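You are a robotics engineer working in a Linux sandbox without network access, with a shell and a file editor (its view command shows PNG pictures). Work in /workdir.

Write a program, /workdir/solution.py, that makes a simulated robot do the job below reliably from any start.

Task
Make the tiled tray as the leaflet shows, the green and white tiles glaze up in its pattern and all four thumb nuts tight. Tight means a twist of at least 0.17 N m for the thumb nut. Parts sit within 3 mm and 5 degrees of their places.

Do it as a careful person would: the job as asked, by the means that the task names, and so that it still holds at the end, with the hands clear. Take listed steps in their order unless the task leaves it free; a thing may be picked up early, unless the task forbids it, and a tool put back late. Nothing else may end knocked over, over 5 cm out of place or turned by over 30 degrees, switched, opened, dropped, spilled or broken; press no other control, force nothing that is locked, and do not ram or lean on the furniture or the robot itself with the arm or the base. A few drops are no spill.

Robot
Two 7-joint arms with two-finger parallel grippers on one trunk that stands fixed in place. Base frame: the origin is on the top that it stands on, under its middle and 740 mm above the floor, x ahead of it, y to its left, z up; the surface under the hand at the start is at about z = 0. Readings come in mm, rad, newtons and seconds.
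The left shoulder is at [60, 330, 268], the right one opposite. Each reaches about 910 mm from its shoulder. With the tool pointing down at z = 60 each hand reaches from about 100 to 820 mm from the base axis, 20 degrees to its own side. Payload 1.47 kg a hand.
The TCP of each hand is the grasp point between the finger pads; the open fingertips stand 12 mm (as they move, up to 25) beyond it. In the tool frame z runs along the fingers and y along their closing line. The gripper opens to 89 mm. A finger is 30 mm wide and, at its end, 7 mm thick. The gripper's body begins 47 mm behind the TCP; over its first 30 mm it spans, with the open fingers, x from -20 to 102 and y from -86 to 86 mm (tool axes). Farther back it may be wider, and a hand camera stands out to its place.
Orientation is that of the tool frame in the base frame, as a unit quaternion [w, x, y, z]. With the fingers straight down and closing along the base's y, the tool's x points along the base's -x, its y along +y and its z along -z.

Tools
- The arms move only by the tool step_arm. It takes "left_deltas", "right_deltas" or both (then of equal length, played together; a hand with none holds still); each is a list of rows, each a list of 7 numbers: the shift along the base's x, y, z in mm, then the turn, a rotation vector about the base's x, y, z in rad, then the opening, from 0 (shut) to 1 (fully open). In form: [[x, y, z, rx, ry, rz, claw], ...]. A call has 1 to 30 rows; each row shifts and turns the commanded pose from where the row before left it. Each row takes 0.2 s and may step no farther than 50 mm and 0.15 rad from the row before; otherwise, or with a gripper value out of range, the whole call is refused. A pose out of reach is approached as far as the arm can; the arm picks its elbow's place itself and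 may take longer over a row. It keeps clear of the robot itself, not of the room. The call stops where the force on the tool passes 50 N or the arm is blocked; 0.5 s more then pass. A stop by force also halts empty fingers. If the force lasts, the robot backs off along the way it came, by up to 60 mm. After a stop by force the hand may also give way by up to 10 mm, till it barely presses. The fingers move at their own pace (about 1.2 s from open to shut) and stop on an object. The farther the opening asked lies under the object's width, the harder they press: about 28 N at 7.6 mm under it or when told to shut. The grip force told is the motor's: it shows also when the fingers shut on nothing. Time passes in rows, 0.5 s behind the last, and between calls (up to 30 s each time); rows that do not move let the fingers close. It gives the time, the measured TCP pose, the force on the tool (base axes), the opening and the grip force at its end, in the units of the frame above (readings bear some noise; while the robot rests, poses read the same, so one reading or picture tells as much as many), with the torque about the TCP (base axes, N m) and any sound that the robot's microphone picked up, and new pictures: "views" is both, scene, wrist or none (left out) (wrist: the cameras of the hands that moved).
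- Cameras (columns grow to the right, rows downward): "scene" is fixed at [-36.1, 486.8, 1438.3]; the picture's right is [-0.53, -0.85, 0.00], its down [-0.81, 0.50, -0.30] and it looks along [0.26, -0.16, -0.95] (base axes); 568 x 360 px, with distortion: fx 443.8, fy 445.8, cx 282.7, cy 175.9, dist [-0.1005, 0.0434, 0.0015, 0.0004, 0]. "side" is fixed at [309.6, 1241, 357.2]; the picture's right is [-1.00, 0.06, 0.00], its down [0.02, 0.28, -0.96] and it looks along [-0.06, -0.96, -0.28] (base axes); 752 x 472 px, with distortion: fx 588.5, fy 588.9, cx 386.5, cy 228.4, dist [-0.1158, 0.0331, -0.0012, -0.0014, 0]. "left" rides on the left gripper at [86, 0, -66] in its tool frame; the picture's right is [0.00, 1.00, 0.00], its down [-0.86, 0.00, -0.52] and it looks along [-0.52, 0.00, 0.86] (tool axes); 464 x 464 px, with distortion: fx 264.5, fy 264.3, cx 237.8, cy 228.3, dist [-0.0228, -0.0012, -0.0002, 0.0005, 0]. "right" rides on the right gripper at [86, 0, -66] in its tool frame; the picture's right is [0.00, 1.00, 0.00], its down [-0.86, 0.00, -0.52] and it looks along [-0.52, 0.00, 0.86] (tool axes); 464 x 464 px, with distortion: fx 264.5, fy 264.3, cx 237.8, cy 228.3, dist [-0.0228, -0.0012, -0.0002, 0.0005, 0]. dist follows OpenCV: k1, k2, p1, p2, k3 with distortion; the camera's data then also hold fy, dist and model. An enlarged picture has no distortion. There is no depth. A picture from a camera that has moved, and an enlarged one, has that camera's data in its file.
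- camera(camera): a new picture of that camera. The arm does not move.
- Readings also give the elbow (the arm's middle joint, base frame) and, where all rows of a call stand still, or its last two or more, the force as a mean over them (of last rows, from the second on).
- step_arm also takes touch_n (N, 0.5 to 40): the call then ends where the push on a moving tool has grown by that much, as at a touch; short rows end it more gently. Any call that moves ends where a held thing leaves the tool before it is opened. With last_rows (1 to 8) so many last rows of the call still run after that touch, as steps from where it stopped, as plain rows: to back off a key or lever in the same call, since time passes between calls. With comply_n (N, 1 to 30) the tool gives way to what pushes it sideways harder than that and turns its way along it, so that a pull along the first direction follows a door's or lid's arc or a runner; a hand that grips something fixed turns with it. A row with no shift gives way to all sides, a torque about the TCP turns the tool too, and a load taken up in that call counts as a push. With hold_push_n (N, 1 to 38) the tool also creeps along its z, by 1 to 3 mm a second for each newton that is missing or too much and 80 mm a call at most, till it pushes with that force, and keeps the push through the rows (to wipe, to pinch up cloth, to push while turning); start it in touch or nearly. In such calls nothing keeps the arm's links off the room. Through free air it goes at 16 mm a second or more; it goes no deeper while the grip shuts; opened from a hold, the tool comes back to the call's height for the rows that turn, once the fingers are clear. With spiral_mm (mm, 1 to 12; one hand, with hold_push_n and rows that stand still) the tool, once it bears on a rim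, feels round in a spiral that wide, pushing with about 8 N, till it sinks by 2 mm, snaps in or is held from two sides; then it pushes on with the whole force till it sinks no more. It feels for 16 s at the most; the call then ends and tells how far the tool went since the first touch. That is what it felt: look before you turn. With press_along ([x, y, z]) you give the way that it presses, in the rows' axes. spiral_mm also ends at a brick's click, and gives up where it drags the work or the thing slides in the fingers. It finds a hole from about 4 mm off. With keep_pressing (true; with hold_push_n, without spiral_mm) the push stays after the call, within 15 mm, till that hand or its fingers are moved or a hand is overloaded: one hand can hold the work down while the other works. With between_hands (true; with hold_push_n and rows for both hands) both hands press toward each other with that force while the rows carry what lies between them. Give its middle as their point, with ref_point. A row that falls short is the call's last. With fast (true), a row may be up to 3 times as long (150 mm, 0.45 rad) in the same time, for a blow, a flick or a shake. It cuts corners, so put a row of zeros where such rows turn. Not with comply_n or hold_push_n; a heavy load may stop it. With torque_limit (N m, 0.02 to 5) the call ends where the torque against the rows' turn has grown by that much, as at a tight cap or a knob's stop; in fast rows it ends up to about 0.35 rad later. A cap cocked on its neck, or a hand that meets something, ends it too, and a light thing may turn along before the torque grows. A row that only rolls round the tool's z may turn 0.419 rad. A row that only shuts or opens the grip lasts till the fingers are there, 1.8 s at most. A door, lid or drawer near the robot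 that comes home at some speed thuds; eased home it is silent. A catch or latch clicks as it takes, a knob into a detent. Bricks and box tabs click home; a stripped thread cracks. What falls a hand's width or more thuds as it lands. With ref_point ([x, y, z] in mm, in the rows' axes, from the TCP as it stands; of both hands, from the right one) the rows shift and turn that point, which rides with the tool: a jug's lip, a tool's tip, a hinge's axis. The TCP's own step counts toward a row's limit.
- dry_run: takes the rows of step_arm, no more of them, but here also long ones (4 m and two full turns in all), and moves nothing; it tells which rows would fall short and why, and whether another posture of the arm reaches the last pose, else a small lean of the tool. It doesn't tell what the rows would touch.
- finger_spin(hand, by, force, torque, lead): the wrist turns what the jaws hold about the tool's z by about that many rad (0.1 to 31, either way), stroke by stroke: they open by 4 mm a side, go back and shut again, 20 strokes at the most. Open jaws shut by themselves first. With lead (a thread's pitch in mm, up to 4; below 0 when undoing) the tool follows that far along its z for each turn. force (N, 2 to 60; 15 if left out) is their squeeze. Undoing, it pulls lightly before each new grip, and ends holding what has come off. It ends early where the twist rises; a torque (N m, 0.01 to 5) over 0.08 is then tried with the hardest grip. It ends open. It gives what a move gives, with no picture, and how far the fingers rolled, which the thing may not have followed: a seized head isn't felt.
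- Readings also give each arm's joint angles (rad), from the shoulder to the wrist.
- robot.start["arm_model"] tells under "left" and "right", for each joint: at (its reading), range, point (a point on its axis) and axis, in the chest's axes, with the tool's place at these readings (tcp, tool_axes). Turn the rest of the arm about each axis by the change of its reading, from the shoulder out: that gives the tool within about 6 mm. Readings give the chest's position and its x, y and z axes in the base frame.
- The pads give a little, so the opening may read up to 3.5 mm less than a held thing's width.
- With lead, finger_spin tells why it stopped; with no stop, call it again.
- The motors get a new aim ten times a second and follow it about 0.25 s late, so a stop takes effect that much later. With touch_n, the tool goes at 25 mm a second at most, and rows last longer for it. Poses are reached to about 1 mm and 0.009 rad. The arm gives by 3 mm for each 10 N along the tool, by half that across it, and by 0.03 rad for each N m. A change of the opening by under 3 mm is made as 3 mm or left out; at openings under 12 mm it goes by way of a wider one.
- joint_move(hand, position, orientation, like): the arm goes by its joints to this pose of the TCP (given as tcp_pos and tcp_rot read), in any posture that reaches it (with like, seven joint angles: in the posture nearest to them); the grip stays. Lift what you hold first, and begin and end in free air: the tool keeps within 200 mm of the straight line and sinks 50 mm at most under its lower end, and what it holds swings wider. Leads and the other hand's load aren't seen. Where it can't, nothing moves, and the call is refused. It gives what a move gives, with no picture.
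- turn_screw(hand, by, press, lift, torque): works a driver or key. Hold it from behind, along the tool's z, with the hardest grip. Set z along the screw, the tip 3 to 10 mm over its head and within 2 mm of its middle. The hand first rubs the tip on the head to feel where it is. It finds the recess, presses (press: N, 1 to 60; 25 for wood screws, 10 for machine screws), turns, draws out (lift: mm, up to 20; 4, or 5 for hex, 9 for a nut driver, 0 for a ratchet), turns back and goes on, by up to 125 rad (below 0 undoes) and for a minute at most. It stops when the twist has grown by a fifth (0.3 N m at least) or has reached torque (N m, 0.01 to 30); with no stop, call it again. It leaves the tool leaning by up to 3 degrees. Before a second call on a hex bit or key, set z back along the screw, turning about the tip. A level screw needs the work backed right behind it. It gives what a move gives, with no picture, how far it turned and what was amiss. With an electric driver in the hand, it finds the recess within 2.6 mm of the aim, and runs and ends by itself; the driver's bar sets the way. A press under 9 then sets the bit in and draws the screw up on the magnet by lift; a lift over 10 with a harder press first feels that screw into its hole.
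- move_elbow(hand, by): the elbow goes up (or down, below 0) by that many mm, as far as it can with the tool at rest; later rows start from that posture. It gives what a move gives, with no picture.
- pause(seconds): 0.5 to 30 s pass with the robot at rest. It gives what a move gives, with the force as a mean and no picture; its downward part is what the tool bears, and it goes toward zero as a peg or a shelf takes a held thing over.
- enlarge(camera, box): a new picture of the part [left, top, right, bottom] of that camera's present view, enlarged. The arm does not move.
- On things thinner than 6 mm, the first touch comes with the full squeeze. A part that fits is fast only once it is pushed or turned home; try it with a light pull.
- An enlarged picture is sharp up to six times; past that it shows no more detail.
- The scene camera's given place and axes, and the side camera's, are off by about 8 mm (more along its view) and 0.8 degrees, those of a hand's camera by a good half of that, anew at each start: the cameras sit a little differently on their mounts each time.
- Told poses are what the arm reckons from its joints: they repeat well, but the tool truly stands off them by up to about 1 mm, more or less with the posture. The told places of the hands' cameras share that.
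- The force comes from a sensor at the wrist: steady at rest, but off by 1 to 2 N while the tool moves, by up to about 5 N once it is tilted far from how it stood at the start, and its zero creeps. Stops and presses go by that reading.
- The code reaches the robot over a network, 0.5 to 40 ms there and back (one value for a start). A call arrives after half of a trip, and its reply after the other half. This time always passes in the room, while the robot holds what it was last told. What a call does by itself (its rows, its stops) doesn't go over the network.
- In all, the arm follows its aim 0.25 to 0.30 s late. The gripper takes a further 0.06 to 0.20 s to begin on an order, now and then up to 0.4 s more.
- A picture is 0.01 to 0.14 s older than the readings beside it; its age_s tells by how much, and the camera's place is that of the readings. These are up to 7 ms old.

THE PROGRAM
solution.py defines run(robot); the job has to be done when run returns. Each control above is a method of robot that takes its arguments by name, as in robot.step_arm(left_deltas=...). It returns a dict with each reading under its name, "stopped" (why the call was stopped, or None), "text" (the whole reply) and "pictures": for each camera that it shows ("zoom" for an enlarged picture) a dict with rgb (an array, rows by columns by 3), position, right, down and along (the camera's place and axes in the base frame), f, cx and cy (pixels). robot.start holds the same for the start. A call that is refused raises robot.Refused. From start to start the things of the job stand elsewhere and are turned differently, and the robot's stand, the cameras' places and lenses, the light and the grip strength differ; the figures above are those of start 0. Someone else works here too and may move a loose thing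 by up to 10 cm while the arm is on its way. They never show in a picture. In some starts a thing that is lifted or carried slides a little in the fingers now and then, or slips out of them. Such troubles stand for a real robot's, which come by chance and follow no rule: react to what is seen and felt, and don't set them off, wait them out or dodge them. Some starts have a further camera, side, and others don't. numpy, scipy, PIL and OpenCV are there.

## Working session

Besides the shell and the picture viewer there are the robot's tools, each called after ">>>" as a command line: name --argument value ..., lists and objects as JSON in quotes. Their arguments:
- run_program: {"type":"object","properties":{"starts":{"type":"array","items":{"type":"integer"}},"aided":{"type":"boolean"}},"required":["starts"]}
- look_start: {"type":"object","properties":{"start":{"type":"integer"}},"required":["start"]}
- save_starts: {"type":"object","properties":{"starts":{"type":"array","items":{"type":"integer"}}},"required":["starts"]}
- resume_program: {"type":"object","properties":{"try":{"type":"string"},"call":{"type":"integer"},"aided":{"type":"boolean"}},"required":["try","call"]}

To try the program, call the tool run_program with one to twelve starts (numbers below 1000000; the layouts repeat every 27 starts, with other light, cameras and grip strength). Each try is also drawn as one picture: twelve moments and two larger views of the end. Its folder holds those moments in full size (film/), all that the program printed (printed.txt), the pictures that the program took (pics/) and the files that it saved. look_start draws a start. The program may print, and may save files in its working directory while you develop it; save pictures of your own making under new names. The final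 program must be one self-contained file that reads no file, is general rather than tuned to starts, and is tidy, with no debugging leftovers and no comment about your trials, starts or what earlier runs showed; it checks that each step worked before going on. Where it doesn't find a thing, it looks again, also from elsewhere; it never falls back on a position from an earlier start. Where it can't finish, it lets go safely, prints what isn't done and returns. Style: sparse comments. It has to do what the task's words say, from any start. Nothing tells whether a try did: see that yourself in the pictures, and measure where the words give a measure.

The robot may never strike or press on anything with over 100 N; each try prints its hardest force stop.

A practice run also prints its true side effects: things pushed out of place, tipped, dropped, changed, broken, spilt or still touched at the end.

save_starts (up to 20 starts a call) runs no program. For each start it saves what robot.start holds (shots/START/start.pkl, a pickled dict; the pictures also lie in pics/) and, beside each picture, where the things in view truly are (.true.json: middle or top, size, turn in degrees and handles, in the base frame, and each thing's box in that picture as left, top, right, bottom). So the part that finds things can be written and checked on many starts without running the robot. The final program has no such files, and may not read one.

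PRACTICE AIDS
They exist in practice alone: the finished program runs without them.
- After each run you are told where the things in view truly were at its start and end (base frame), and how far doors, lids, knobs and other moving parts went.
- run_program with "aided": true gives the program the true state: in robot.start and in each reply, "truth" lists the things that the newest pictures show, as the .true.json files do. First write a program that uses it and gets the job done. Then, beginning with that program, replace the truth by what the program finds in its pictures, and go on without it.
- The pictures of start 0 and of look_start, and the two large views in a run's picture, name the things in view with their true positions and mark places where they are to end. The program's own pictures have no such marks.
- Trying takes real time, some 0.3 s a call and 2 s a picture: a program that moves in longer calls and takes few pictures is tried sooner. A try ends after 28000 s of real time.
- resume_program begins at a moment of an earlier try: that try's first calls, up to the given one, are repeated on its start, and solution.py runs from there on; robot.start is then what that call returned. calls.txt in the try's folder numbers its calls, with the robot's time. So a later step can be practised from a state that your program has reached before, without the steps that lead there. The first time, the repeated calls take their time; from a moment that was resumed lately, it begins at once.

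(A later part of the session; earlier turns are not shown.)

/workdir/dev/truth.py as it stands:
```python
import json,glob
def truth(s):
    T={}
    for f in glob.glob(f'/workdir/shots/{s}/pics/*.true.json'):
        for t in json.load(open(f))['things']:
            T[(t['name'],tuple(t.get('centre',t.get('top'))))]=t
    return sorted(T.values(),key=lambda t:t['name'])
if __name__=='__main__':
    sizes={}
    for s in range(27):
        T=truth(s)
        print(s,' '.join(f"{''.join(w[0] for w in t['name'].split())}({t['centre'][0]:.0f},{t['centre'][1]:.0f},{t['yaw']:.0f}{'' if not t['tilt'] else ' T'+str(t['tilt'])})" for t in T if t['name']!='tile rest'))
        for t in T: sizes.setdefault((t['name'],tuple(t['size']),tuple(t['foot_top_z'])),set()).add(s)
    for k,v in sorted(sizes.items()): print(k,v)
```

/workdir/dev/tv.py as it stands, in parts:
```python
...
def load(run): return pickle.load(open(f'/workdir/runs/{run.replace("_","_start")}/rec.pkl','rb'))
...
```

View /workdir/runs/032_start171/film.png

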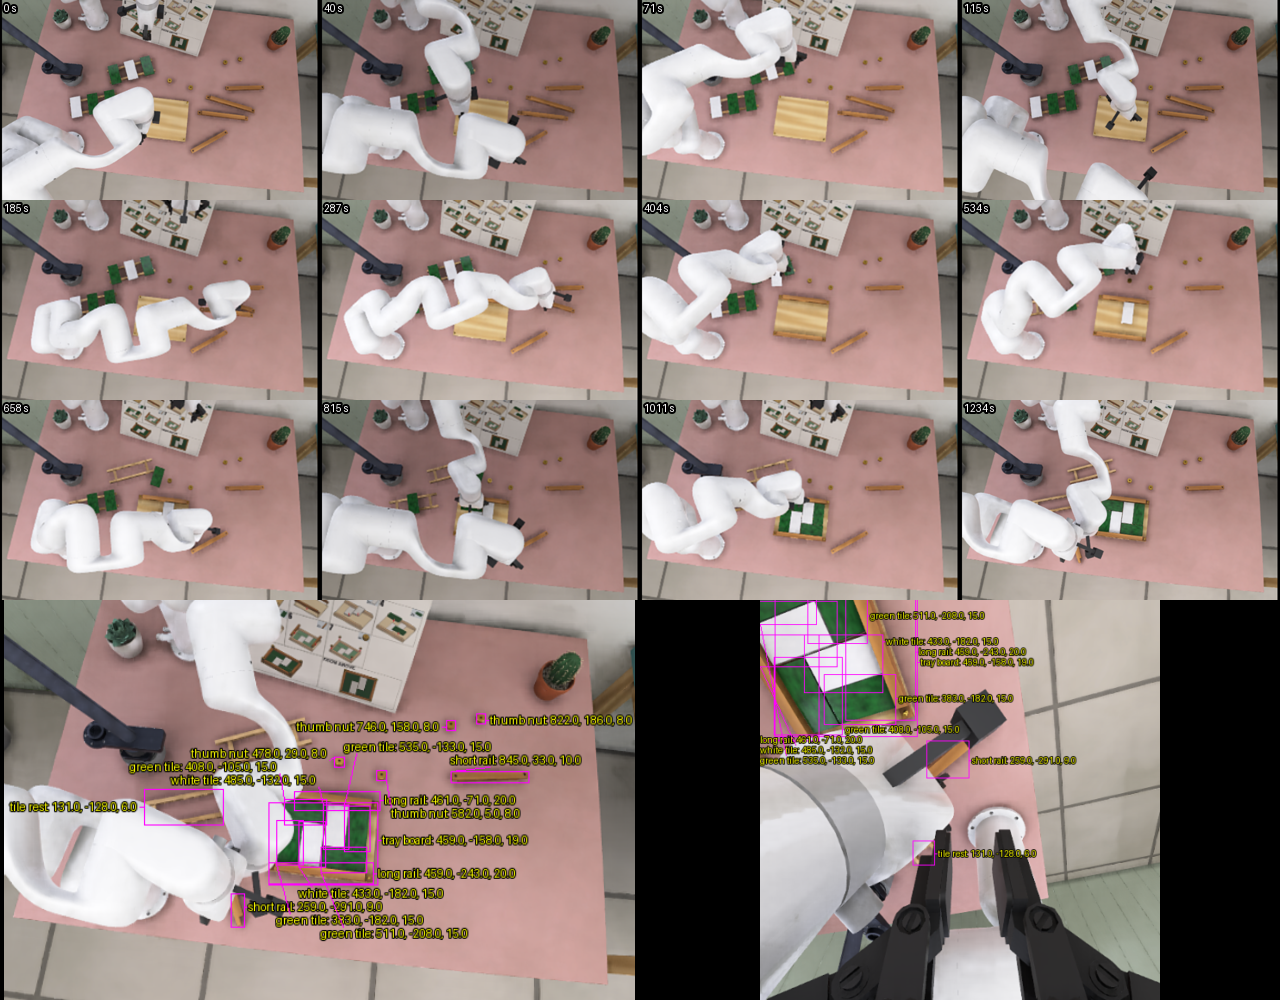

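```bash
cd /workdir; cat dev/fake.py | cut -c1-240; ls shots | tr '\n' ' '; nproc; ls dev | tr '\n' ' '
```

```text
import sys,pickle,time,os
os.environ['OMP_NUM_THREADS']=os.environ['OPENBLAS_NUM_THREADS']='1'
sys.path.insert(0,'/workdir'); time.sleep=lambda t:None
import solution as S
from solution import *
from truth import truth
cv2.setNumThreads(1)
COL={PLY:(205,172,105),WOOD:(150,98,58),BRASS:(160,115,30),GREEN:(30,85,28),WHITE:(205,205,205),TABLE:(180,135,135)}
class FArm(Arm):
    T=None
    def __init__(s,r,h): s.T=Arm(r,h).T; super().__init__(r,h)
class Robot:
    class Refused(Exception): pass
    def __init__(s,n,slips=()):
        s.start=pickle.load(open(f'/workdir/shots/{n}/start.pkl','rb')); s.clock=0; s.parts=[]; s.leaf=None; s.slips=set(slips); s.carries=0
        for t in truth(n):
            T=pose(*t['centre'][:2],t['foot_top_z'][0],np.radians(t['yaw']))
            if t['name']=='leaflet': s.leaf=apply(T,[[-210,-96,0],[210,-96,0],[210,45,265],[-210,45,265]])
            elif t['name']!='tile rest': s.parts.append(Part(t['name'].replace('tray ',''),T))
        s.board=[p for p in s.parts if p.kind=='board'][0]
        b=Bench(); b.chart(View(s.start['pictures']['scene'])); s.top=b.cells[b.top]*[1,1,0]
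        s.A={h:FArm(s,h) for h in('left','right')}
        for a in s.A.values(): a.open=88.8; a.F=0
    def reply(s,stop=None):
        r=dict(stopped=stop,clock=s.clock)
        for h,a in s.A.items():
            r.update({h+'_tcp_pos':a.T[:3,3].copy(),h+'_tcp_rot':np.roll(Rotation.from_matrix(a.T[:3,:3]).as_quat(),1),h+'_opening':a.open,h+'_grasp_force':20 if a.load else 0,h+'_contact_force':[0,0,a.F],h+'_torque':[0,0,0],h+'_elbow':a.jo
        return r
    def onstud(s,p): return p.material==BRASS and p.T[2,3]<36.5 and min(norm(apply(s.board.T,[u,v,0])[:2]-p.T[:2,3]) for u,v in STUDS)<2
    def floor(s,p): return 35.8 if s.onstud(p) else 10 if s.board.distance(p.centre*[1,1,0])<=0 else 0
    def move_elbow(s,**k): return s.reply()
    def step_arm(s,left_deltas=None,right_deltas=None,touch_n=None,**k):
        a=s.A['left' if left_deltas else 'right']; rows=left_deltas or right_deltas; s.clock+=.5
        for r in rows:
            if len(rows)>30 or norm(r[:3])>50 or norm(r[3:6])>(.419 if norm(r[:2])<.1 else .15) or not 0<=r[6]<=1: raise s.Refused(str(r))
        for r in rows:
            s.clock+=.2; T=advanced(a.T,r[:6]); g=r[6]*88.8; a.F=0; p=a.load
            tip=apply(T,[0,a.open/2+3,tip_reach(a.open)]); under=[q for q in s.parts if q.distance(tip)<0 and q is not p]
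            if touch_n and r[2]<0 and (under or p and (T@a.grasp)[2,3]<s.floor(Part(p.kind,T@a.grasp))): return s.reply("as much as was asked row's line")
            for q in under:
                for o in s.parts if q is s.board else [q]:
                    if o is q or abs(o.T[2,3]-10)<.5: o.T=pose(*r[:2])@o.T
            a.T=T
            if p and (getattr(p,'fix',0) or s.onstud(p)):
                if not getattr(p,'fix',0): p.fix=1; p.T[2,3]=35.7
                p.T[2,3]=max(30,p.T[2,3]+.9*r[5]/6.28); a.F=-3*max((T@a.grasp)[2,3]-p.T[2,3],0)
            elif p and getattr(a,'hauls',0):
                M=T@a.grasp@inv(p.T); M=pose(*M[:2,3],0,yaw_of(M))
                for o in [o for o in s.parts if o is s.board or o.T[2,3]>9 and abs(o.T[2,3]-12)>.2]: o.T=M@o.T
            elif p: p.T=T@a.grasp
            slip=False
            if p and norm(r[:2])>5: s.carries+=1; slip=s.carries in s.slips
            if p and (g>p.size[1] or slip):
                a.load=None
                if not getattr(p,'fix',0): p.T=pose(*p.T[:2,3],s.floor(p),yaw_of(p.T))
                if slip: a.open=g; return s.reply('left the tool')
            if not a.load:
                was,a.open=a.open,g
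                for q in s.parts:
                    if q is not s.board and g<q.size[1]<was and q.distance(apply(T,[0,0,21]))<0: a.load,a.grasp,a.open=q,inv(T)@q.T,q.size[1]-.4; a.hauls=q.material==WOOD and abs(q.T[2,3]-10)<.5
        return s.reply()
    def finger_spin(s,hand,by,**k):
        a=s.A[hand]; a.load=None; a.open=32; s.clock+=8; p=min((p for p in s.parts if p.material==BRASS),key=lambda p:norm(p.centre-a.T[:3,3]))
        a.T=a.T@pose(yaw=by); p.T[2,3]=max(30,p.T[2,3]-by/6.28); return s.reply('torque asked for' if p.T[2,3]<=30 else None)
    def camera(s,camera):
        pic=dict(s.start['pictures'][camera])
        if camera!='scene':
            a=s.A[camera]; C=a.T@a.mount; pic.update(position=C[:3,3],right=C[:3,0],down=C[:3,1],along=C[:3,2],dist=np.zeros(5)); im=np.full((928,928,3),90,np.uint8)
            def poly(P,c):
                q=(P-C[:3,3])@C[:3,:3]; q=q[q[:,2]>8]
                if len(q)>2: cv2.fillConvexPoly(im,cv2.convexHull(((q[:,:2]/q[:,2:]*[pic['f'],pic['fy']]+[pic['cx'],pic['cy']])*16-4).astype(np.int32)),tuple(map(int,c)),8,3)
            poly(s.top,COL[TABLE])
            for p in sorted(s.parts,key=lambda p:p.T[2,3]+p.size[2]+(p.kind=='short rail')*.5):
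                if p.material==BRASS:
                    poly(apply(p.T,np.r_[RING*10.5+[0,0,4.5],RING*10.5+[0,0,15.5]]),COL[BRASS]); poly(apply(p.T,RING*3.1+[0,0,16]),(50,35,10))
                else:
                    for b in p.body: poly(apply(p.T,box_points([b],1000)),np.array(COL[p.material])*(.45 if p.is_tile else 1))
                    if p.is_tile: poly(apply(p.T,box_points([(-50,-24.5,8,50,24.5,8)],1000)),COL[p.material])
            if s.leaf is not None: poly(s.leaf,COL[WHITE])
            pic['rgb']=cv2.resize(im,(464,464),interpolation=cv2.INTER_AREA)
        return dict(pictures={camera:pic},truth=[dict(name=p.kind,centre=p.centre,yaw=np.degrees(yaw_of(p.T)),tilt=0) for p in s.parts])
if __name__=='__main__':
    n=int(sys.argv[1]); os.makedirs(f'/workdir/runs/f_start{n}',exist_ok=True); os.chdir(f'/workdir/runs/f_start{n}'); S.DEV['steps']=int(os.environ.get('STEPS',0)); print(n,end=' '); S.run(Robot(n,map(int,sys.argv[2:])))
0 1 10 11 12 13 14 15 16 17 18 19 2 20 21 22 23 24 25 26 3 4 5 6 7 8 9 2
E13.npy __pycache__ a.png build.sh cal.py cat.py col.py dr.py drops.py e1.py e2.py e3.py e4.py e5.py e6.py e7.py ed.py fake.py fit0.py full.py inject.py kin0.py lg lib0.py lib1.py m0.png m1.png m2.png mkres.py mont.py quick.py replay.py res.py show.py sol.py t1.py t10.py t11.py t12.py t13.py t14.py t15.py t16.py t17.py t18.py t19.py t2.py t20.py t21.py t22.py t23.py t24.py t25.py t26.py t27.py t28.py t29.py t3.py t30.py t31.py t32.py t33.py t34.py t35.py t36.py t37.py t38.py t39.py t4.py t5.py t6.py t7.py t8.py t9.py truth.py tv.py wrap.py 
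```

```bash
cd /workdir; W=170 dev/lg 032_171 680 728 "confirm\|track"; echo ------; W=170 dev/lg 032_140 280 440 "confirm\|+ new\|- gone\|rummage"
```

```text
682 examine sr(410.3,159.7,8.7|167.9)
683 go L (401.0,146.4,161.2|54.9) r387 roll-1.7 rows15 risk 0.07 max 0.07 q35 [-0.4 -0.1] elb 19
685 go L (423.6,150.3,161.2|144.9) r406 roll-0.2 rows12 risk 0.03 max 0.06 q35 [-0.6 -0.2] elb 37
687 go L (426.3,162.4,161.2|-170.2) r403 roll0.6 rows6 risk 0.11 max 0.11 q35 [-0.4 -0.1] elb 16
689 rummage [view] short rail -> [0.8266873 sr(409.3,173.7,-4.0|168.9)] 
689 RECOG 0.98 sr(410.4,162.8,9.1|-9.1 t88.3) None err[-0.1 -0.3 -0.2]-0.1 TILT90
689 examine -> True clutter 642
689 move_aside sr(411.9,172.7,1.7|171.1) [[L (-14.0,0.0,36.4|-0.0)]]
689 pick L sr(411.9,172.7,1.7|171.1) (31.1,0.0,36.4|-0.0) 0 26.00
689 go L (381.2,177.5,108.1|171.1) r356 roll0.3 rows3 risk 1.13 max 1.13 q35 [-0.5 -0.1] elb 19
695 touch (381.2,177.5,38.1|171.1) 0 -> -0.10 F[0. 0.7 0.5] dev[ 0.3 -0.4 -0.3] open26.4
697 set_aside L [[L (-14.0,0.0,36.4|-0.0)]] []
697 go L (155.7,36.0,91.1|-98.9 t55.0) r309 roll2.7 rows19 risk 0.34 max 0.34 q35 [-0.4 -0.1] elb 23
701 touch (155.7,36.0,29.3|-98.9 t55.0) 6 -> 4.19 F[-0.4 0.3 1.1] dev[-0. -0.7 -0.8] open20.0
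704 examine sr(140.1,69.4,4.2|-99.0)
704 go L (143.5,55.5,156.7|103.8) r287 roll-0.1 rows28 risk 0.62 max 0.87 q35 [-0.2 0.6] elb 18
706 go L (190.3,38.8,156.7|148.6) r319 roll0.6 rows6 risk 0.12 max 0.50 q35 [-0.2 -0.2] elb 39
708 go L (190.5,39.1,156.7|149.0) r319 roll0.6 rows1 risk 0.12 max 0.12 q35 [-0.2 -0.1] elb 23
710 rummage [view] short rail -> [0.82822514 sr(127.1,68.4,6.0|84.4)] 
710 RECOG 0.97 sr(137.2,69.0,8.5|86.9 t89.5) None err[ 0.3 0.1 -0.4]2.9 TILT90
710 examine -> True clutter 180
710 move_aside sr(127.3,70.1,1.7|83.9) [[L (-14.0,0.0,36.4|-0.0)]]
710 pick L sr(127.3,70.1,1.7|83.9) (0.0,0.0,36.4|-0.0) 0 36.00
710 go L (127.3,70.1,108.1|83.9) r268 roll-0.4 rows9 risk 0.51 max 0.83 q35 [-0.2 -0.1] elb 23
716 touch (127.3,70.1,38.1|83.9) 0 -> 0.00 F[-0.2 0.1 0.3] dev[-0.6 -0.1 -6.1] open36.0
718 set_aside L [[L (-14.0,0.0,36.4|-0.0)]] []
718 go L (279.1,-281.7,89.7|113.5 t55.0) r650 roll0.1 rows13 risk 0.07 max 0.12 q35 [-0.3 -0.2] elb 44
718 go R (309.9,-330.0,330.0|164.8) r250 roll-0.3 rows5 risk 0.42 max 0.42 q35 [0.2 0. ] elb 4
722 touch (279.1,-281.7,29.3|113.5 t55.0) 6 -> 16.49 F[-0.3 0.3 2. ] dev[0.6 0.3 0.9] open20.0
725 examine sr(260.8,-289.5,16.4|113.6)
726 KEY left hand  row 5 (row 5: the arm would meet the other arm; short by 6.0 mm and 0.07 rad)
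726 MISHAP the left hand did not get to its aim
726 free_hands
726 go R (479.7,-155.1,170.0|-172.6) r455 roll-0.3 rows7 risk 0.04 max 0.39 q35 [0.1 0.1] elb 38
727 KEY left hand  row 1 (row 1: the arm would meet the other arm; short by 10.0 mm and 0.122 rad)
727 free_hands
727 go R (479.7,-155.1,170.0|-172.6) r455 roll-0.3 rows7 risk 0.04 max 0.39 q35 [0.1 0.1] elb 38
728 KEY left hand  row 1 (row 1: the arm would meet the other arm; short by 10.0 mm and 0.122 rad)
728 free_hands
728 go R (479.7,-155.1,170.0|-172.6) r455 roll-0.3 rows7 risk 0.04 max 0.39 q35 [0.1 0.1] elb 38
------
281 go L (426.2,305.0,137.1|-49.4) r367 roll2.3 rows34 risk 0.09 max 0.09 q35 [-0.4 -0. ] elb 10
284 RECOG 0.38 wt(474.7,243.1,33.6|95.6 t12.8) None err[175.6 -98.3 23. ]-4.4
284 examine -> False clutter 0
284 go L (455.6,334.8,300.0|-71.9) r396 roll1.9 rows4 risk 0.07 max 0.08 q35 [0.3 0.1] elb 20
286 examine wt(624.0,446.0,12.6|-0.0)
286 go L (617.8,367.5,300.0|85.5) r559 roll-1.7 rows26 risk 0.09 max 0.09 q35 [0.2 0.1] elb 17
288 go L (630.6,524.4,300.0|-94.8) r603 roll1.2 rows23 risk 0.10 max 0.29 q35 [ 0.2 -0. ] elb 10
290 go L (572.8,505.8,300.0|-49.5) r542 roll1.9 rows6 risk 0.10 max 0.10 q35 [-0.3 0.1] elb 22
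292 RECOG 0.41 wt(602.6,437.2,2.0|-0.3 t31.2) None err[302.8 93.8 -9.2]79.7
292 examine -> False clutter 0
292 go L (536.2,168.5,300.0|-94.5) r503 roll1.8 rows8 risk 0.08 max 0.09 q35 [-0.4 0.1] elb 21
294 examine wt(713.0,252.0,12.6|88.2)
294 go L (653.0,201.0,300.0|40.4) r607 roll-2.2 rows29 risk 0.13 max 0.16 q35 [-0.1 -0. ] elb 2
296 go L (609.9,51.9,300.0|62.7) r616 roll-1.6 rows4 risk 0.11 max 0.12 q35 [ 0.2 -0.1] elb 15
296 go R (340.7,-138.1,330.0|-96.5) r340 roll0.9 rows4 risk 0.59 max 0.59 q35 [0.1 0. ] elb 2
299 go L (615.0,368.1,300.0|-49.8) r556 roll2.2 rows32 risk 0.11 max 0.11 q35 [ 0.2 -0.1] elb 15
299 go R (384.9,-229.6,330.0|-113.5) r340 roll0.9 rows3 risk 0.59 max 0.59 q35 [0.2 0.1] elb 31
303 RECOG 0.34 wt(700.1,188.9,16.4|99.2 t51.9) None err[ 396.6 -151.5 4.2]-0.8
303 examine -> False clutter 0
303 go L (287.3,256.7,300.0|85.5) r239 roll-1.3 rows29 risk 0.09 max 0.10 q35 [ 0.3 -0.1] elb 18
305 examine wt(494.5,437.2,12.6|40.1)
305 go L (428.2,381.4,137.1|40.1) r372 roll-2.6 rows6 risk 0.21 max 0.21 q35 [0. 0.] elb 17
307 go L (569.5,461.2,300.0|-162.3) r526 roll0.1 rows21 risk 0.05 max 0.10 q35 [-0.5 -0.1] elb 28
309 go L (417.5,476.7,137.1|-27.2) r386 roll2.3 rows18 risk 0.37 max 0.37 q35 [-0.2 0. ] elb 6
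311 RECOG 0.29 wt(512.4,439.0,41.1|6.5 t40.8) None err[209.5 98.6 29.5]86.5
311 examine -> False clutter 0
311 go L (299.2,317.5,170.0|-162.4) r239 roll0.4 rows17 risk 0.03 max 0.57 q35 [0.2 0. ] elb 8
313 track -> True ['0.95/0.76/0.10'] b(279.5,311.9,0.0|-169.7) err[-0.5 0.9]0.3
313 go L (294.9,325.0,170.0|-139.8) r235 roll0.7 rows3 risk 0.06 max 0.06 q35 [-0. -0.] elb 2
315 track -> True ['0.92/0.77/0.10'] b(279.3,312.1,0.0|-169.7) err[-0.7 1.1]0.3
315 go R (297.9,304.1,170.0|156.7) r677 roll-1.6 rows17 risk 0.16 max 0.53 q35 [0.1 0. ] elb 11
315 go L (-44.4,777.9,330.0|-35.3) r460 roll0.7 rows20 risk 0.04 max 0.04 q35 [0.1 0.1] elb 16
318 unwind -> None [-1.7 -0.1 -0.1 1.8 -0. 1.4 0.7] (-44.4,777.2,330.1|-35.4)
321 unwind -> None [ 1.3 0.8 -0.1 1. 0.1 1.3 1.6] (297.9,305.5,171.6|156.6)
322 track -> True ['0.94/0.71/0.10'] b(279.3,311.5,0.0|-169.9) err[-0.7 0.5]0.1
322 go R (297.8,303.4,170.0|156.6) r677 roll-1.6 rows1 risk 0.16 max 0.16 q35 [-0.1 0.1] elb 12
324 track -> True ['0.94/0.71/0.10'] b(279.6,311.1,0.0|-169.9) err[-0.4 0.1]0.1
324 drag wt(290.9,340.6,10.0|109.8) [(300.4,340.5,10.0|100.1)]
324 go L (290.9,340.6,71.1|-160.2) r231 roll0.3 rows20 risk 0.10 max 0.10 q35 [-0.1 -0. ] elb 1
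324 go R (439.8,-70.4,330.0|139.9) r460 roll-1.3 rows13 risk 0.20 max 0.20 q35 [-0.1 0.1] elb 12
327 MISHAP the left hand met something on its way down
327 free_hands
328 go L (297.9,302.6,170.0|154.9) r239 roll-0.3 rows6 risk 0.05 max 0.38 q35 [0.6 0.6] elb 103
331 unwind -> None [ 0.4 -0.8 -0.3 2.9 -0.3 1.1 -0.1] (297.7,303.2,169.1|154.9 t0.4)
332 track -> True ['0.98/0.73/0.10'] b(280.0,311.4,0.0|-169.7) err[0. 0.4]0.3
332 go L (364.8,301.8,300.0|154.9) r306 roll-0.3 rows4 risk 0.03 max 0.04 q35 [-0.3 -0.3] elb 75
334 examine wt(107.5,329.2,12.6|88.2)
334 go L (184.3,117.6,300.0|109.9) r246 roll-0.2 rows7 risk 0.03 max 0.03 q35 [-0.3 -0.2] elb 64
334 go R (499.6,-194.2,330.0|122.7) r460 roll-1.3 rows3 risk 0.26 max 0.26 q35 [-0.3 -0. ] elb 6
337 go L (311.2,233.3,300.0|154.8) r269 roll-0.1 rows6 risk 0.03 max 0.03 q35 [0.1 0.1] elb 26
339 go L (319.0,406.3,300.0|-160.0) r270 roll0.1 rows6 risk 0.08 max 0.08 q35 [-0.1 -0.1] elb 36
341 RECOG 0.20 wt(19.9,341.4,35.0|75.5 t6.5) None err[-275.9 5.9 15.5]-34.5
341 examine -> False clutter 0
341 go L (594.1,486.5,300.0|-160.3) r556 roll0.1 rows7 risk 0.07 max 0.07 q35 [-0.3 -0.2] elb 92
344 unwind -> None [-0.3 0.3 -0. 1.5 -0. 1.4 0.1] (594.4,486.9,299.9|-160.4 t0.3)
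345 go R (586.7,-23.1,300.0|-102.2) r610 roll0.8 rows17 risk 0.13 max 0.25 q35 [-0.5 -0. ] elb 9
347 examine wt(507.0,71.0,12.6|80.2)
347 go L (502.6,-15.5,137.1|87.1) r561 roll-1.0 rows16 risk 0.48 max 0.48 q35 [-0. -0.] elb 1
347 go R (298.9,-256.2,330.0|-115.4) r250 roll0.8 rows9 risk 1.01 max 1.01 q35 [-0.2 0.1] elb 16
350 go L (502.3,-15.5,137.1|86.9) r561 roll-1.0 rows1 risk 0.49 max 0.49 q35 [ 0.5 -0.2] elb 45
352 go L (511.0,149.6,300.0|-92.9) r486 roll1.9 rows27 risk 0.07 max 0.23 q35 [ 0.5 -0.2] elb 45
354 RECOG 0.36 wt(568.3,24.8,47.3|-1.6 t6.8) None err[ 272. -310.9 27.8]68.4
354 examine -> False clutter 0
354 go L (294.5,355.4,170.0|-92.6) r236 roll1.4 rows11 risk 0.17 max 0.17 q35 [ 0.1 -0. ] elb 1
356 examine wt(482.5,248.2,12.6|88.2)
356 go L (439.2,232.8,137.1|19.5) r391 roll-2.6 rows31 risk 0.17 max 0.17 q35 [-0.1 -0.1] elb 22
359 go L (448.4,217.3,137.1|42.1) r404 roll-2.1 rows3 risk 0.42 max 0.42 q35 [-0.9 -0.2] elb 53
361 go L (424.1,312.1,137.1|-47.5) r364 roll2.4 rows34 risk 0.09 max 0.32 q35 [-0.9 -0.1] elb 31
364 RECOG 0.32 wt(485.5,232.2,24.5|89.8 t59.1) None err[ 181.6 -109. 11.8]-10.2
364 examine -> False clutter 0
364 go L (135.9,118.1,300.0|109.7) r225 roll0.0 rows26 risk 0.21 max 0.21 q35 [-0.4 -0.1] elb 29
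366 examine wt(-54.0,501.0,12.6|120.3)
366 go L (4.3,553.9,300.0|-137.8) r231 roll-1.1 rows30 risk 0.19 max 0.19 q35 [-0.2 -0.2] elb 75
366 go R (499.6,-194.2,330.0|-115.2) r460 roll0.8 rows5 risk 0.25 max 0.81 q35 [-0.2 -0.1] elb 65
370 unwind -> None [-1.7 -0.9 -0.1 2.5 -0.1 1.5 -1. ] (3.9,554.0,299.9|-137.8 t0.4)
371 go L (-50.2,579.6,300.0|-92.8) r273 roll-0.5 rows6 risk 0.07 max 0.10 q35 [-0.1 -0.1] elb 25
373 go L (-50.2,579.6,300.0|-92.8) r273 roll-0.5 rows1 risk 0.07 max 0.07 q35 [-0. -0.] elb 6
375 RECOG 0.47 wt(59.8,370.0,-7.3|53.0 t41.8) None err[-237.3 31.2 -27.9]-57.0
375 examine -> False clutter 0
375 go L (606.0,331.4,300.0|87.1) r546 roll-1.6 rows25 risk 0.09 max 0.09 q35 [-0. -0.] elb 8
378 unwind -> None [-0.1 0.2 0.1 1.5 -0. 1.4 -1.6] (606.8,332.2,300.1|87.4 t0.3)
379 examine wt(610.0,593.0,12.6|-0.0)
379 go L (590.5,551.3,137.1|64.9) r575 roll-2.4 rows10 risk 0.96 max 1.22 q35 [ 0.1 -0. ] elb 6
381 go L (583.5,667.1,300.0|-70.3) r623 roll1.3 rows33 risk 0.14 max 2.46 q35 [ 0. -0.] elb 4
385 unwind -> None [-0.3 0.6 -0.4 1.1 0.2 1.5 1.2] (582.4,666.7,299.1|-70.3 t0.3)
386 go L (557.1,651.3,300.0|-47.8) r592 roll1.7 rows3 risk 0.12 max 0.13 q35 [-0.4 0.2] elb 27
389 unwind -> None [-0.4 0.4 -0.2 1.3 0.1 1.4 1.7] (557.1,651.4,298.4|-47.5)
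390 RECOG 0.25 wt(745.5,655.3,1.7|136.9 t49.6) None err[448.6 315.8 -10.4]36.9
390 examine -> False clutter 0
390 go L (290.1,256.6,300.0|87.5) r241 roll-1.3 rows29 risk 0.08 max 0.11 q35 [-0.2 0.1] elb 16
392 examine wt(494.5,437.2,12.6|40.1)
392 go L (460.6,406.1,137.1|42.4) r408 roll-2.6 rows7 risk 0.64 max 0.64 q35 [-0. -0.] elb 7
394 go L (478.8,480.4,137.1|-70.0) r445 roll1.6 rows32 risk 0.22 max 0.22 q35 [-0.6 -0.1] elb 15
397 go L (490.9,441.2,137.1|-47.8) r445 roll2.1 rows3 risk 0.15 max 0.16 q35 [0. 0.] elb 0
399 RECOG 0.25 wt(528.6,440.9,40.8|1.3 t9.9) None err[228.7 99.1 30.3]81.3
399 examine -> False clutter 0
399 go L (298.3,302.8,170.0|154.9) r240 roll-0.3 rows21 risk 0.05 max 0.07 q35 [ 0. -0.] elb 1
401 track -> True ['0.98/0.73/0.10'] b(279.8,311.6,0.0|-169.7) err[-0.2 0.6]0.3
401 go L (298.1,303.0,170.0|154.9) r240 roll-0.3 rows1 risk 0.05 max 0.05 q35 [-0.1 -0.1] elb 32
403 track -> True ['0.99/0.72/0.10'] b(279.8,311.5,0.0|-169.7) err[-0.2 0.5]0.3
403 drag wt(291.0,341.4,10.0|109.9) [(300.5,340.8,10.0|100.3)]
403 go L (291.0,341.4,71.1|-160.1) r231 roll0.3 rows6 risk 0.58 max 0.58 q35 [-0.1 -0.1] elb 31
405 MISHAP the left hand met something on its way down
405 free_hands
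406 go L (298.1,302.9,170.0|154.8) r239 roll-0.3 rows6 risk 0.06 max 0.67 q35 [-0.1 -0.1] elb 8
408 track -> True ['0.97/0.72/0.10'] b(279.7,311.4,0.0|-169.7) err[-0.3 0.4]0.3
408 go L (364.8,301.8,300.0|154.9) r306 roll-0.3 rows4 risk 0.03 max 0.04 q35 [-0.1 -0.1] elb 29
410 examine wt(107.5,326.2,12.6|88.2)
410 go L (184.7,114.7,300.0|110.0) r249 roll-0.2 rows7 risk 0.03 max 0.03 q35 [-0.1 -0.1] elb 28
412 go L (311.1,230.0,300.0|154.7) r270 roll-0.1 rows6 risk 0.03 max 0.03 q35 [0.2 0.2] elb 71
414 go L (319.3,402.5,300.0|-160.2) r269 roll0.1 rows6 risk 0.08 max 0.09 q35 [0. 0.] elb 6
416 RECOG 0.21 wt(18.8,342.5,34.1|75.2 t6.5) None err[-277. 7. 14.6]-34.8
416 examine -> False clutter 0
416 go L (606.8,596.0,300.0|109.9) r608 roll-1.7 rows12 risk 0.12 max 0.12 q35 [-0.2 -0.1] elb 46
419 unwind -> None [-0.5 0.5 0.1 1.2 -0. 1.5 -1.6] (607.2,596.3,300.3|110.2)
420 go L (464.3,309.5,170.0|-47.3) r405 roll2.4 rows26 risk 0.25 max 0.25 q35 [ 0.1 -0. ] elb 6
423 unwind -> None [-0.2 -0.1 0.2 2.4 0. 0.9 2.3] (463.8,309.1,169.6|-47.2)
424 examine wt(708.0,362.0,12.6|72.2)
424 go L (650.3,308.5,300.0|42.8) r591 roll-2.4 rows34 risk 0.13 max 0.13 q35 [0.2 0. ] elb 9
427 go L (631.2,573.6,300.0|-70.0) r621 roll1.5 rows32 risk 0.13 max 0.13 q35 [-0.3 0.1] elb 19
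430 go L (654.6,419.8,300.0|-47.3) r601 roll2.2 rows4 risk 0.25 max 0.26 q35 [-0.2 0.1] elb 15
432 RECOG 0.40 wt(601.7,430.6,25.0|0.8 t23.4) None err[299. 90.2 14.2]80.8
432 examine -> False clutter 0
432 go L (294.4,355.4,170.0|-92.4) r236 roll1.4 rows9 risk 0.17 max 0.35 q35 [-0.2 0.1] elb 16
433 STOP step_arm stopped in row 8 (left hand): the force on the tool passed its limit at 77 N (the readings are from after the stop)
434 free_hands
434 go L (296.2,299.8,170.0|144.9) r238 roll-0.5 rows22 risk 0.06 max 0.07 q35 [-0.2 0. ] elb 6
435 STOP step_arm stopped in row 14 (left hand): the force on the tool passed its limit at 59 N (the readings are from after the stop)
436 free_hands
436 go R (297.9,302.8,170.0|154.8) r676 roll-1.7 rows17 risk 0.16 max 0.23 q35 [-0.3 -0. ] elb 6
436 go L (-44.4,777.9,330.0|-2.4) r460 roll1.3 rows18 risk 0.09 max 0.09 q35 [-0.2 -0. ] elb 10
439 unwind -> None [-1.7 -0.1 -0.1 1.8 -0. 1.4 1.3] (-45.0,777.0,331.7|-2.9)
```

View /workdir/runs/032_start140/film.png

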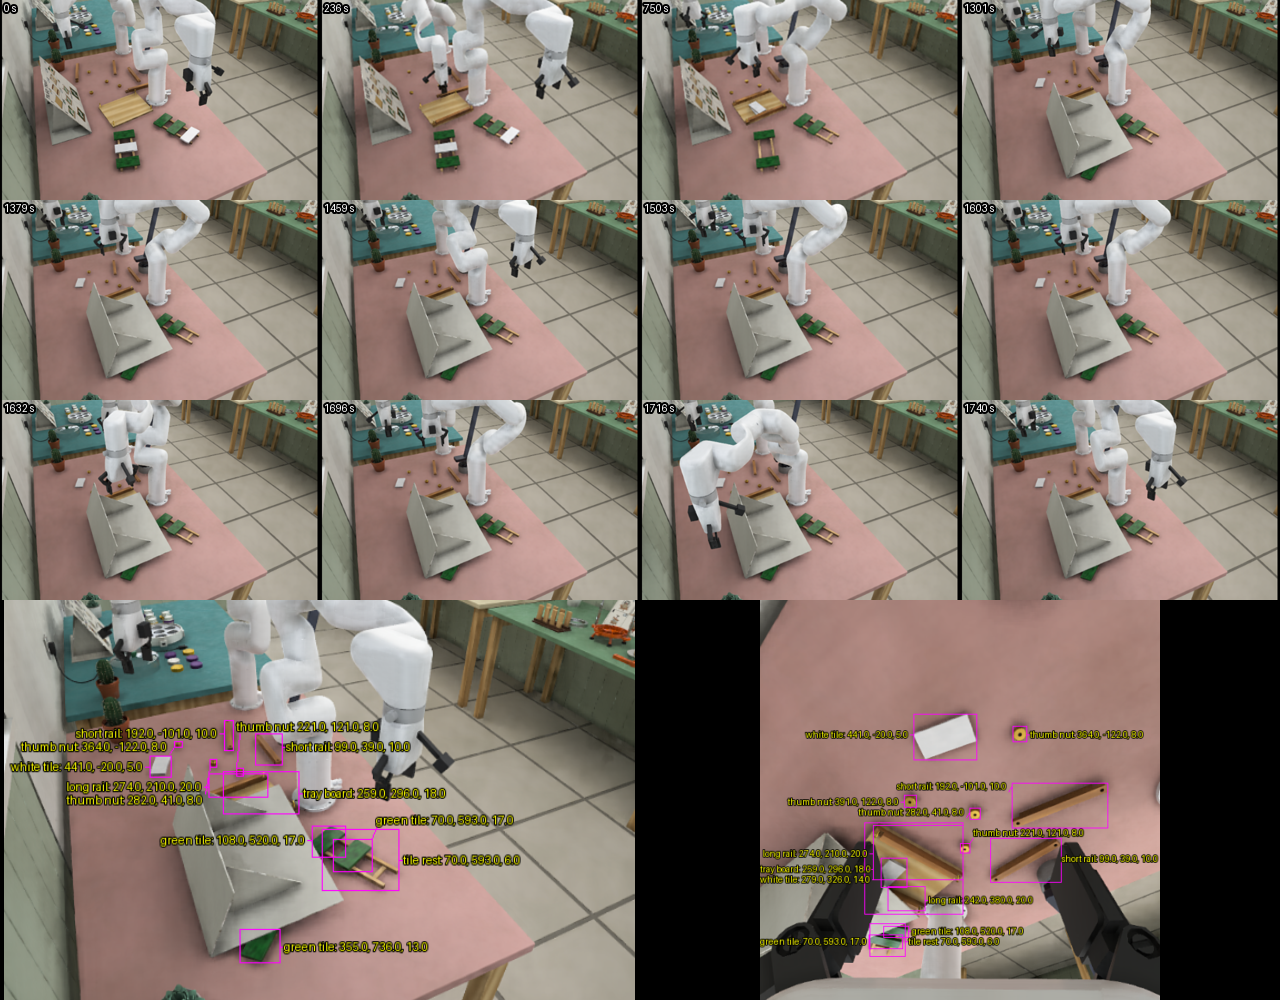

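```bash
cd /workdir; cat > dev/t40.py <<'E'
import pickle,sys,numpy as np
s,rec,_=pickle.load(open('/workdir/runs/%s/rec.pkl'%sys.argv[1].replace('_','_start'),'rb'))
last={}
names=sys.argv[2].split(',')
for i,(n,k,r) in enumerate(rec,1):
    if n=='camera':
        for t in r.get('truth') or []:
            if any(x in t['name'] for x in names):
                c=np.r_[t['centre'],t['yaw']]; L=last.setdefault(t['name'],[])
                if not any(abs(c-o).max()<3 for o in L): L.append(c); print(i,t['name'],c,t['tilt'])
E
python3 dev/t40.py 032_140 leaflet,white | head -30; W=170 dev/lg 032_140 160 262 "rummage\| go " | head -90
```

```text
1 white tile [339. 619.  17. -12.] 0
1 white tile [ 33. 666.  17.  27.] 0
1 leaflet [563. 243. 133. -88.] 0
195 white tile [255. 348.  64. 100.] 0
204 white tile [272. 372.  15. 100.] 0
238 white tile [300. 341.  15. 100.] 0
252 white tile [296. 336.  24. -70.] 0
441 white tile [249. 310.  14.  98.] 0
441 white tile [245. 305.  23. -73.] 0
441 leaflet [499. 230. 133. -77.] 0
472 white tile [244. 305.  64. -73.] 0
484 white tile [531. -80.   5. 167.] 0
484 leaflet [481. 338. 133. -85.] 0
494 white tile [278. 324.  14. 100.] 0
518 white tile [257. 290.  64. -80.] 0
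518 leaflet [297. 525.  57. -88.] 113
523 white tile [ 449.  -52.   64. -117.] 1
540 white tile [ 441.  -20.    5. -110.] 0
540 leaflet [301. 526.  59. -89.] 110
682 leaflet [304. 527.  58. -90.] 111
162 RECOG 0.98 lr(202.1,72.2,0.1|125.2 t0.3) None err[0.2 0.2 0.1]0.2
162 examine -> True clutter 0
162 pick L lr(202.2,72.2,0.0|125.2) (-38.0,0.0,31.4|-0.0) 0 36.00
168 touch (223.9,42.2,31.4|125.3) 0 -> -0.80 F[ 0. -0.1 -0.3] dev[-0.5 -0.2 -3.2] open36.0
172 gauge_load L -> ['0.95/0.60/0.18'] grasp(37.0,-0.3,-30.3|0.4 t0.3) err[0.6 0.6 0.7]0.5
172 track -> True ['0.96/0.48/0.20'] b(249.9,343.7,0.0|-170.0) err[-1.1 0.7]0.0
177 touch (301.3,264.9,40.5|-170.3 t0.3) 3 -> -0.03 F[ 0. -0.3 0. ] dev[ 0.8 -0.2 -0.7] open18.0
178 gauge_load L -> ['0.99/0.60/0.17'] grasp(35.7,-0.3,-30.3|0.4 t0.4) err[1. 0.1 0.3]-0.0
183 track -> True ['0.94/0.79/0.20'] b(250.4,343.0,0.0|-170.1) err[-0.6 -0. ]-0.1
183 confirm lr(265.3,257.7,10.0|9.9) -> False ['0.53/0.97/0.52'] rel(0.0,86.6,10.0|180.0) err[0.3 0.7 0. ]-0.1
185 track -> True ['0.96/0.76/0.12'] b(251.2,342.9,0.0|-170.0) err[ 0.2 -0.1]0.0
185 put_in S2
185 pick L wt(339.6,618.8,12.0|168.4) (-20.0,0.0,25.1|-0.0) 0 67.00
191 touch (358.2,615.0,37.1|168.2) 0 -> -0.44 F[ 0.2 -0.1 0.1] dev[0. 0.4 4.8] open66.8
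195 gauge_load L -> ['1.00/0.61/0.42'] grasp(19.6,-0.7,-24.7|0.4) err[-1. 0.3 0.3]0.3
195 track -> True ['0.97/0.41/0.19'] b(250.4,343.4,0.0|-170.0) err[-0.6 0.4]0.0
202 INJECT white tile (268.7,391.7,90.5|-80.0 t0.5)
202 MISHAP X
202 free_hands
202 forget wt(271.6,372.1,65.9|-79.6)
204 track -> True ['0.97/0.79/0.17'] b(251.2,343.0,0.0|-170.0) err[ 0.2 -0. ]-0.0
206 - gone gt(108.8,519.5,12.0|27.5) err[ 0.8 -0.5 -0.5]0.5
206 + new gt(105.4,520.5,12.0|25.9) err[-2.6 0.5 -0.5]-1.1
206 examine wt(271.5,372.1,12.6|104.3)
212 RECOG 0.92 wt(271.7,372.5,9.6|100.5 t1.3) None err[-0.4 0.5 -0.9]0.5
212 examine -> True clutter 0
215 unwind -> None [-0.4 -0.7 0.3 2.8 0.2 1.1 -0.1] (317.5,355.3,169.8|-170.1)
216 track -> True ['0.93/0.78/0.19'] b(250.2,342.9,0.0|-170.1) err[-0.8 -0.1]-0.1
216 confirm lr(265.1,257.6,10.0|9.9) -> False ['0.47/0.97/0.45'] rel(-0.0,86.6,10.0|180.0) err[0.1 0.6 0. ]-0.1
219 unwind -> None [-0.7 -0.9 0.4 2.9 0.3 1.1 0.4] (289.0,398.0,170.4|-125.2)
220 track -> True ['0.97/0.76/0.12'] b(251.1,343.0,0.0|-170.0) err[0.1 0. ]-0.0
220 ADOPT S2 wt(271.8,371.8,10.0|100.3)
222 track -> True ['0.94/0.78/0.21'] b(250.2,342.8,0.0|-170.0) err[-0.8 -0.2]-0.0
222 confirm lr(265.2,257.5,10.0|10.0) -> False ['0.44/0.97/0.70'] rel(0.0,86.6,10.0|180.0) err[0.2 0.5 0. ]-0.0
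225 unwind -> None [-0.7 -0.9 0.3 2.9 0.3 1.1 0.4] (288.8,398.2,169.9|-125.2 t0.3)
226 track -> True ['0.97/0.76/0.12'] b(251.2,342.7,0.0|-170.0) err[ 0.2 -0.3]-0.0
226 haul (281.2,312.7,0.0|-170.0)
229 touch (315.4,266.1,47.9|-170.0) 0 -> -0.10 F[-0.2 -0.8 0. ] dev[-0.3 0.4 1.9] open31.6
237 unwind -> None [-0.3 -0.8 0.4 2.8 0.3 1.1 -0. ] (301.0,316.4,170.3|-170.1)
238 track -> True ['0.96/0.77/0.10'] b(279.6,312.0,0.0|-169.8) err[-0.4 1. ]0.2
238 put_in S3
238 pick L wt(33.3,664.9,12.0|27.6) (-20.0,0.0,25.1|-0.0) 3.14 67.00
244 touch (50.8,675.2,37.1|-152.6) 0 -> 0.06 F[ 0.2 -0.4 0.1] dev[ 0.3 0.1 -5.5] open67.6
250 INJECT white tile (299.8,316.2,110.5|108.1)
250 MISHAP X
250 free_hands
250 forget wt(293.5,335.2,85.3|108.1)
252 track -> True ['0.98/0.72/0.10'] b(280.0,311.4,0.0|-169.8) err[-0. 0.4]0.2
254 examine wt(107.5,326.2,12.6|88.2)
260 RECOG 0.18 wt(53.4,329.4,36.0|88.7 t47.8) None err[-245.9 -6.3 15. ]-21.3
260 examine -> False clutter 0
262 - gone gt(105.4,520.5,12.0|25.9) err[-2.6 0.5 -0.5]-1.1
262 + new gt(105.5,520.7,12.0|26.4) err[-2.5 0.7 -0.5]-0.6
262 examine wt(51.0,333.0,12.6|88.2)
```

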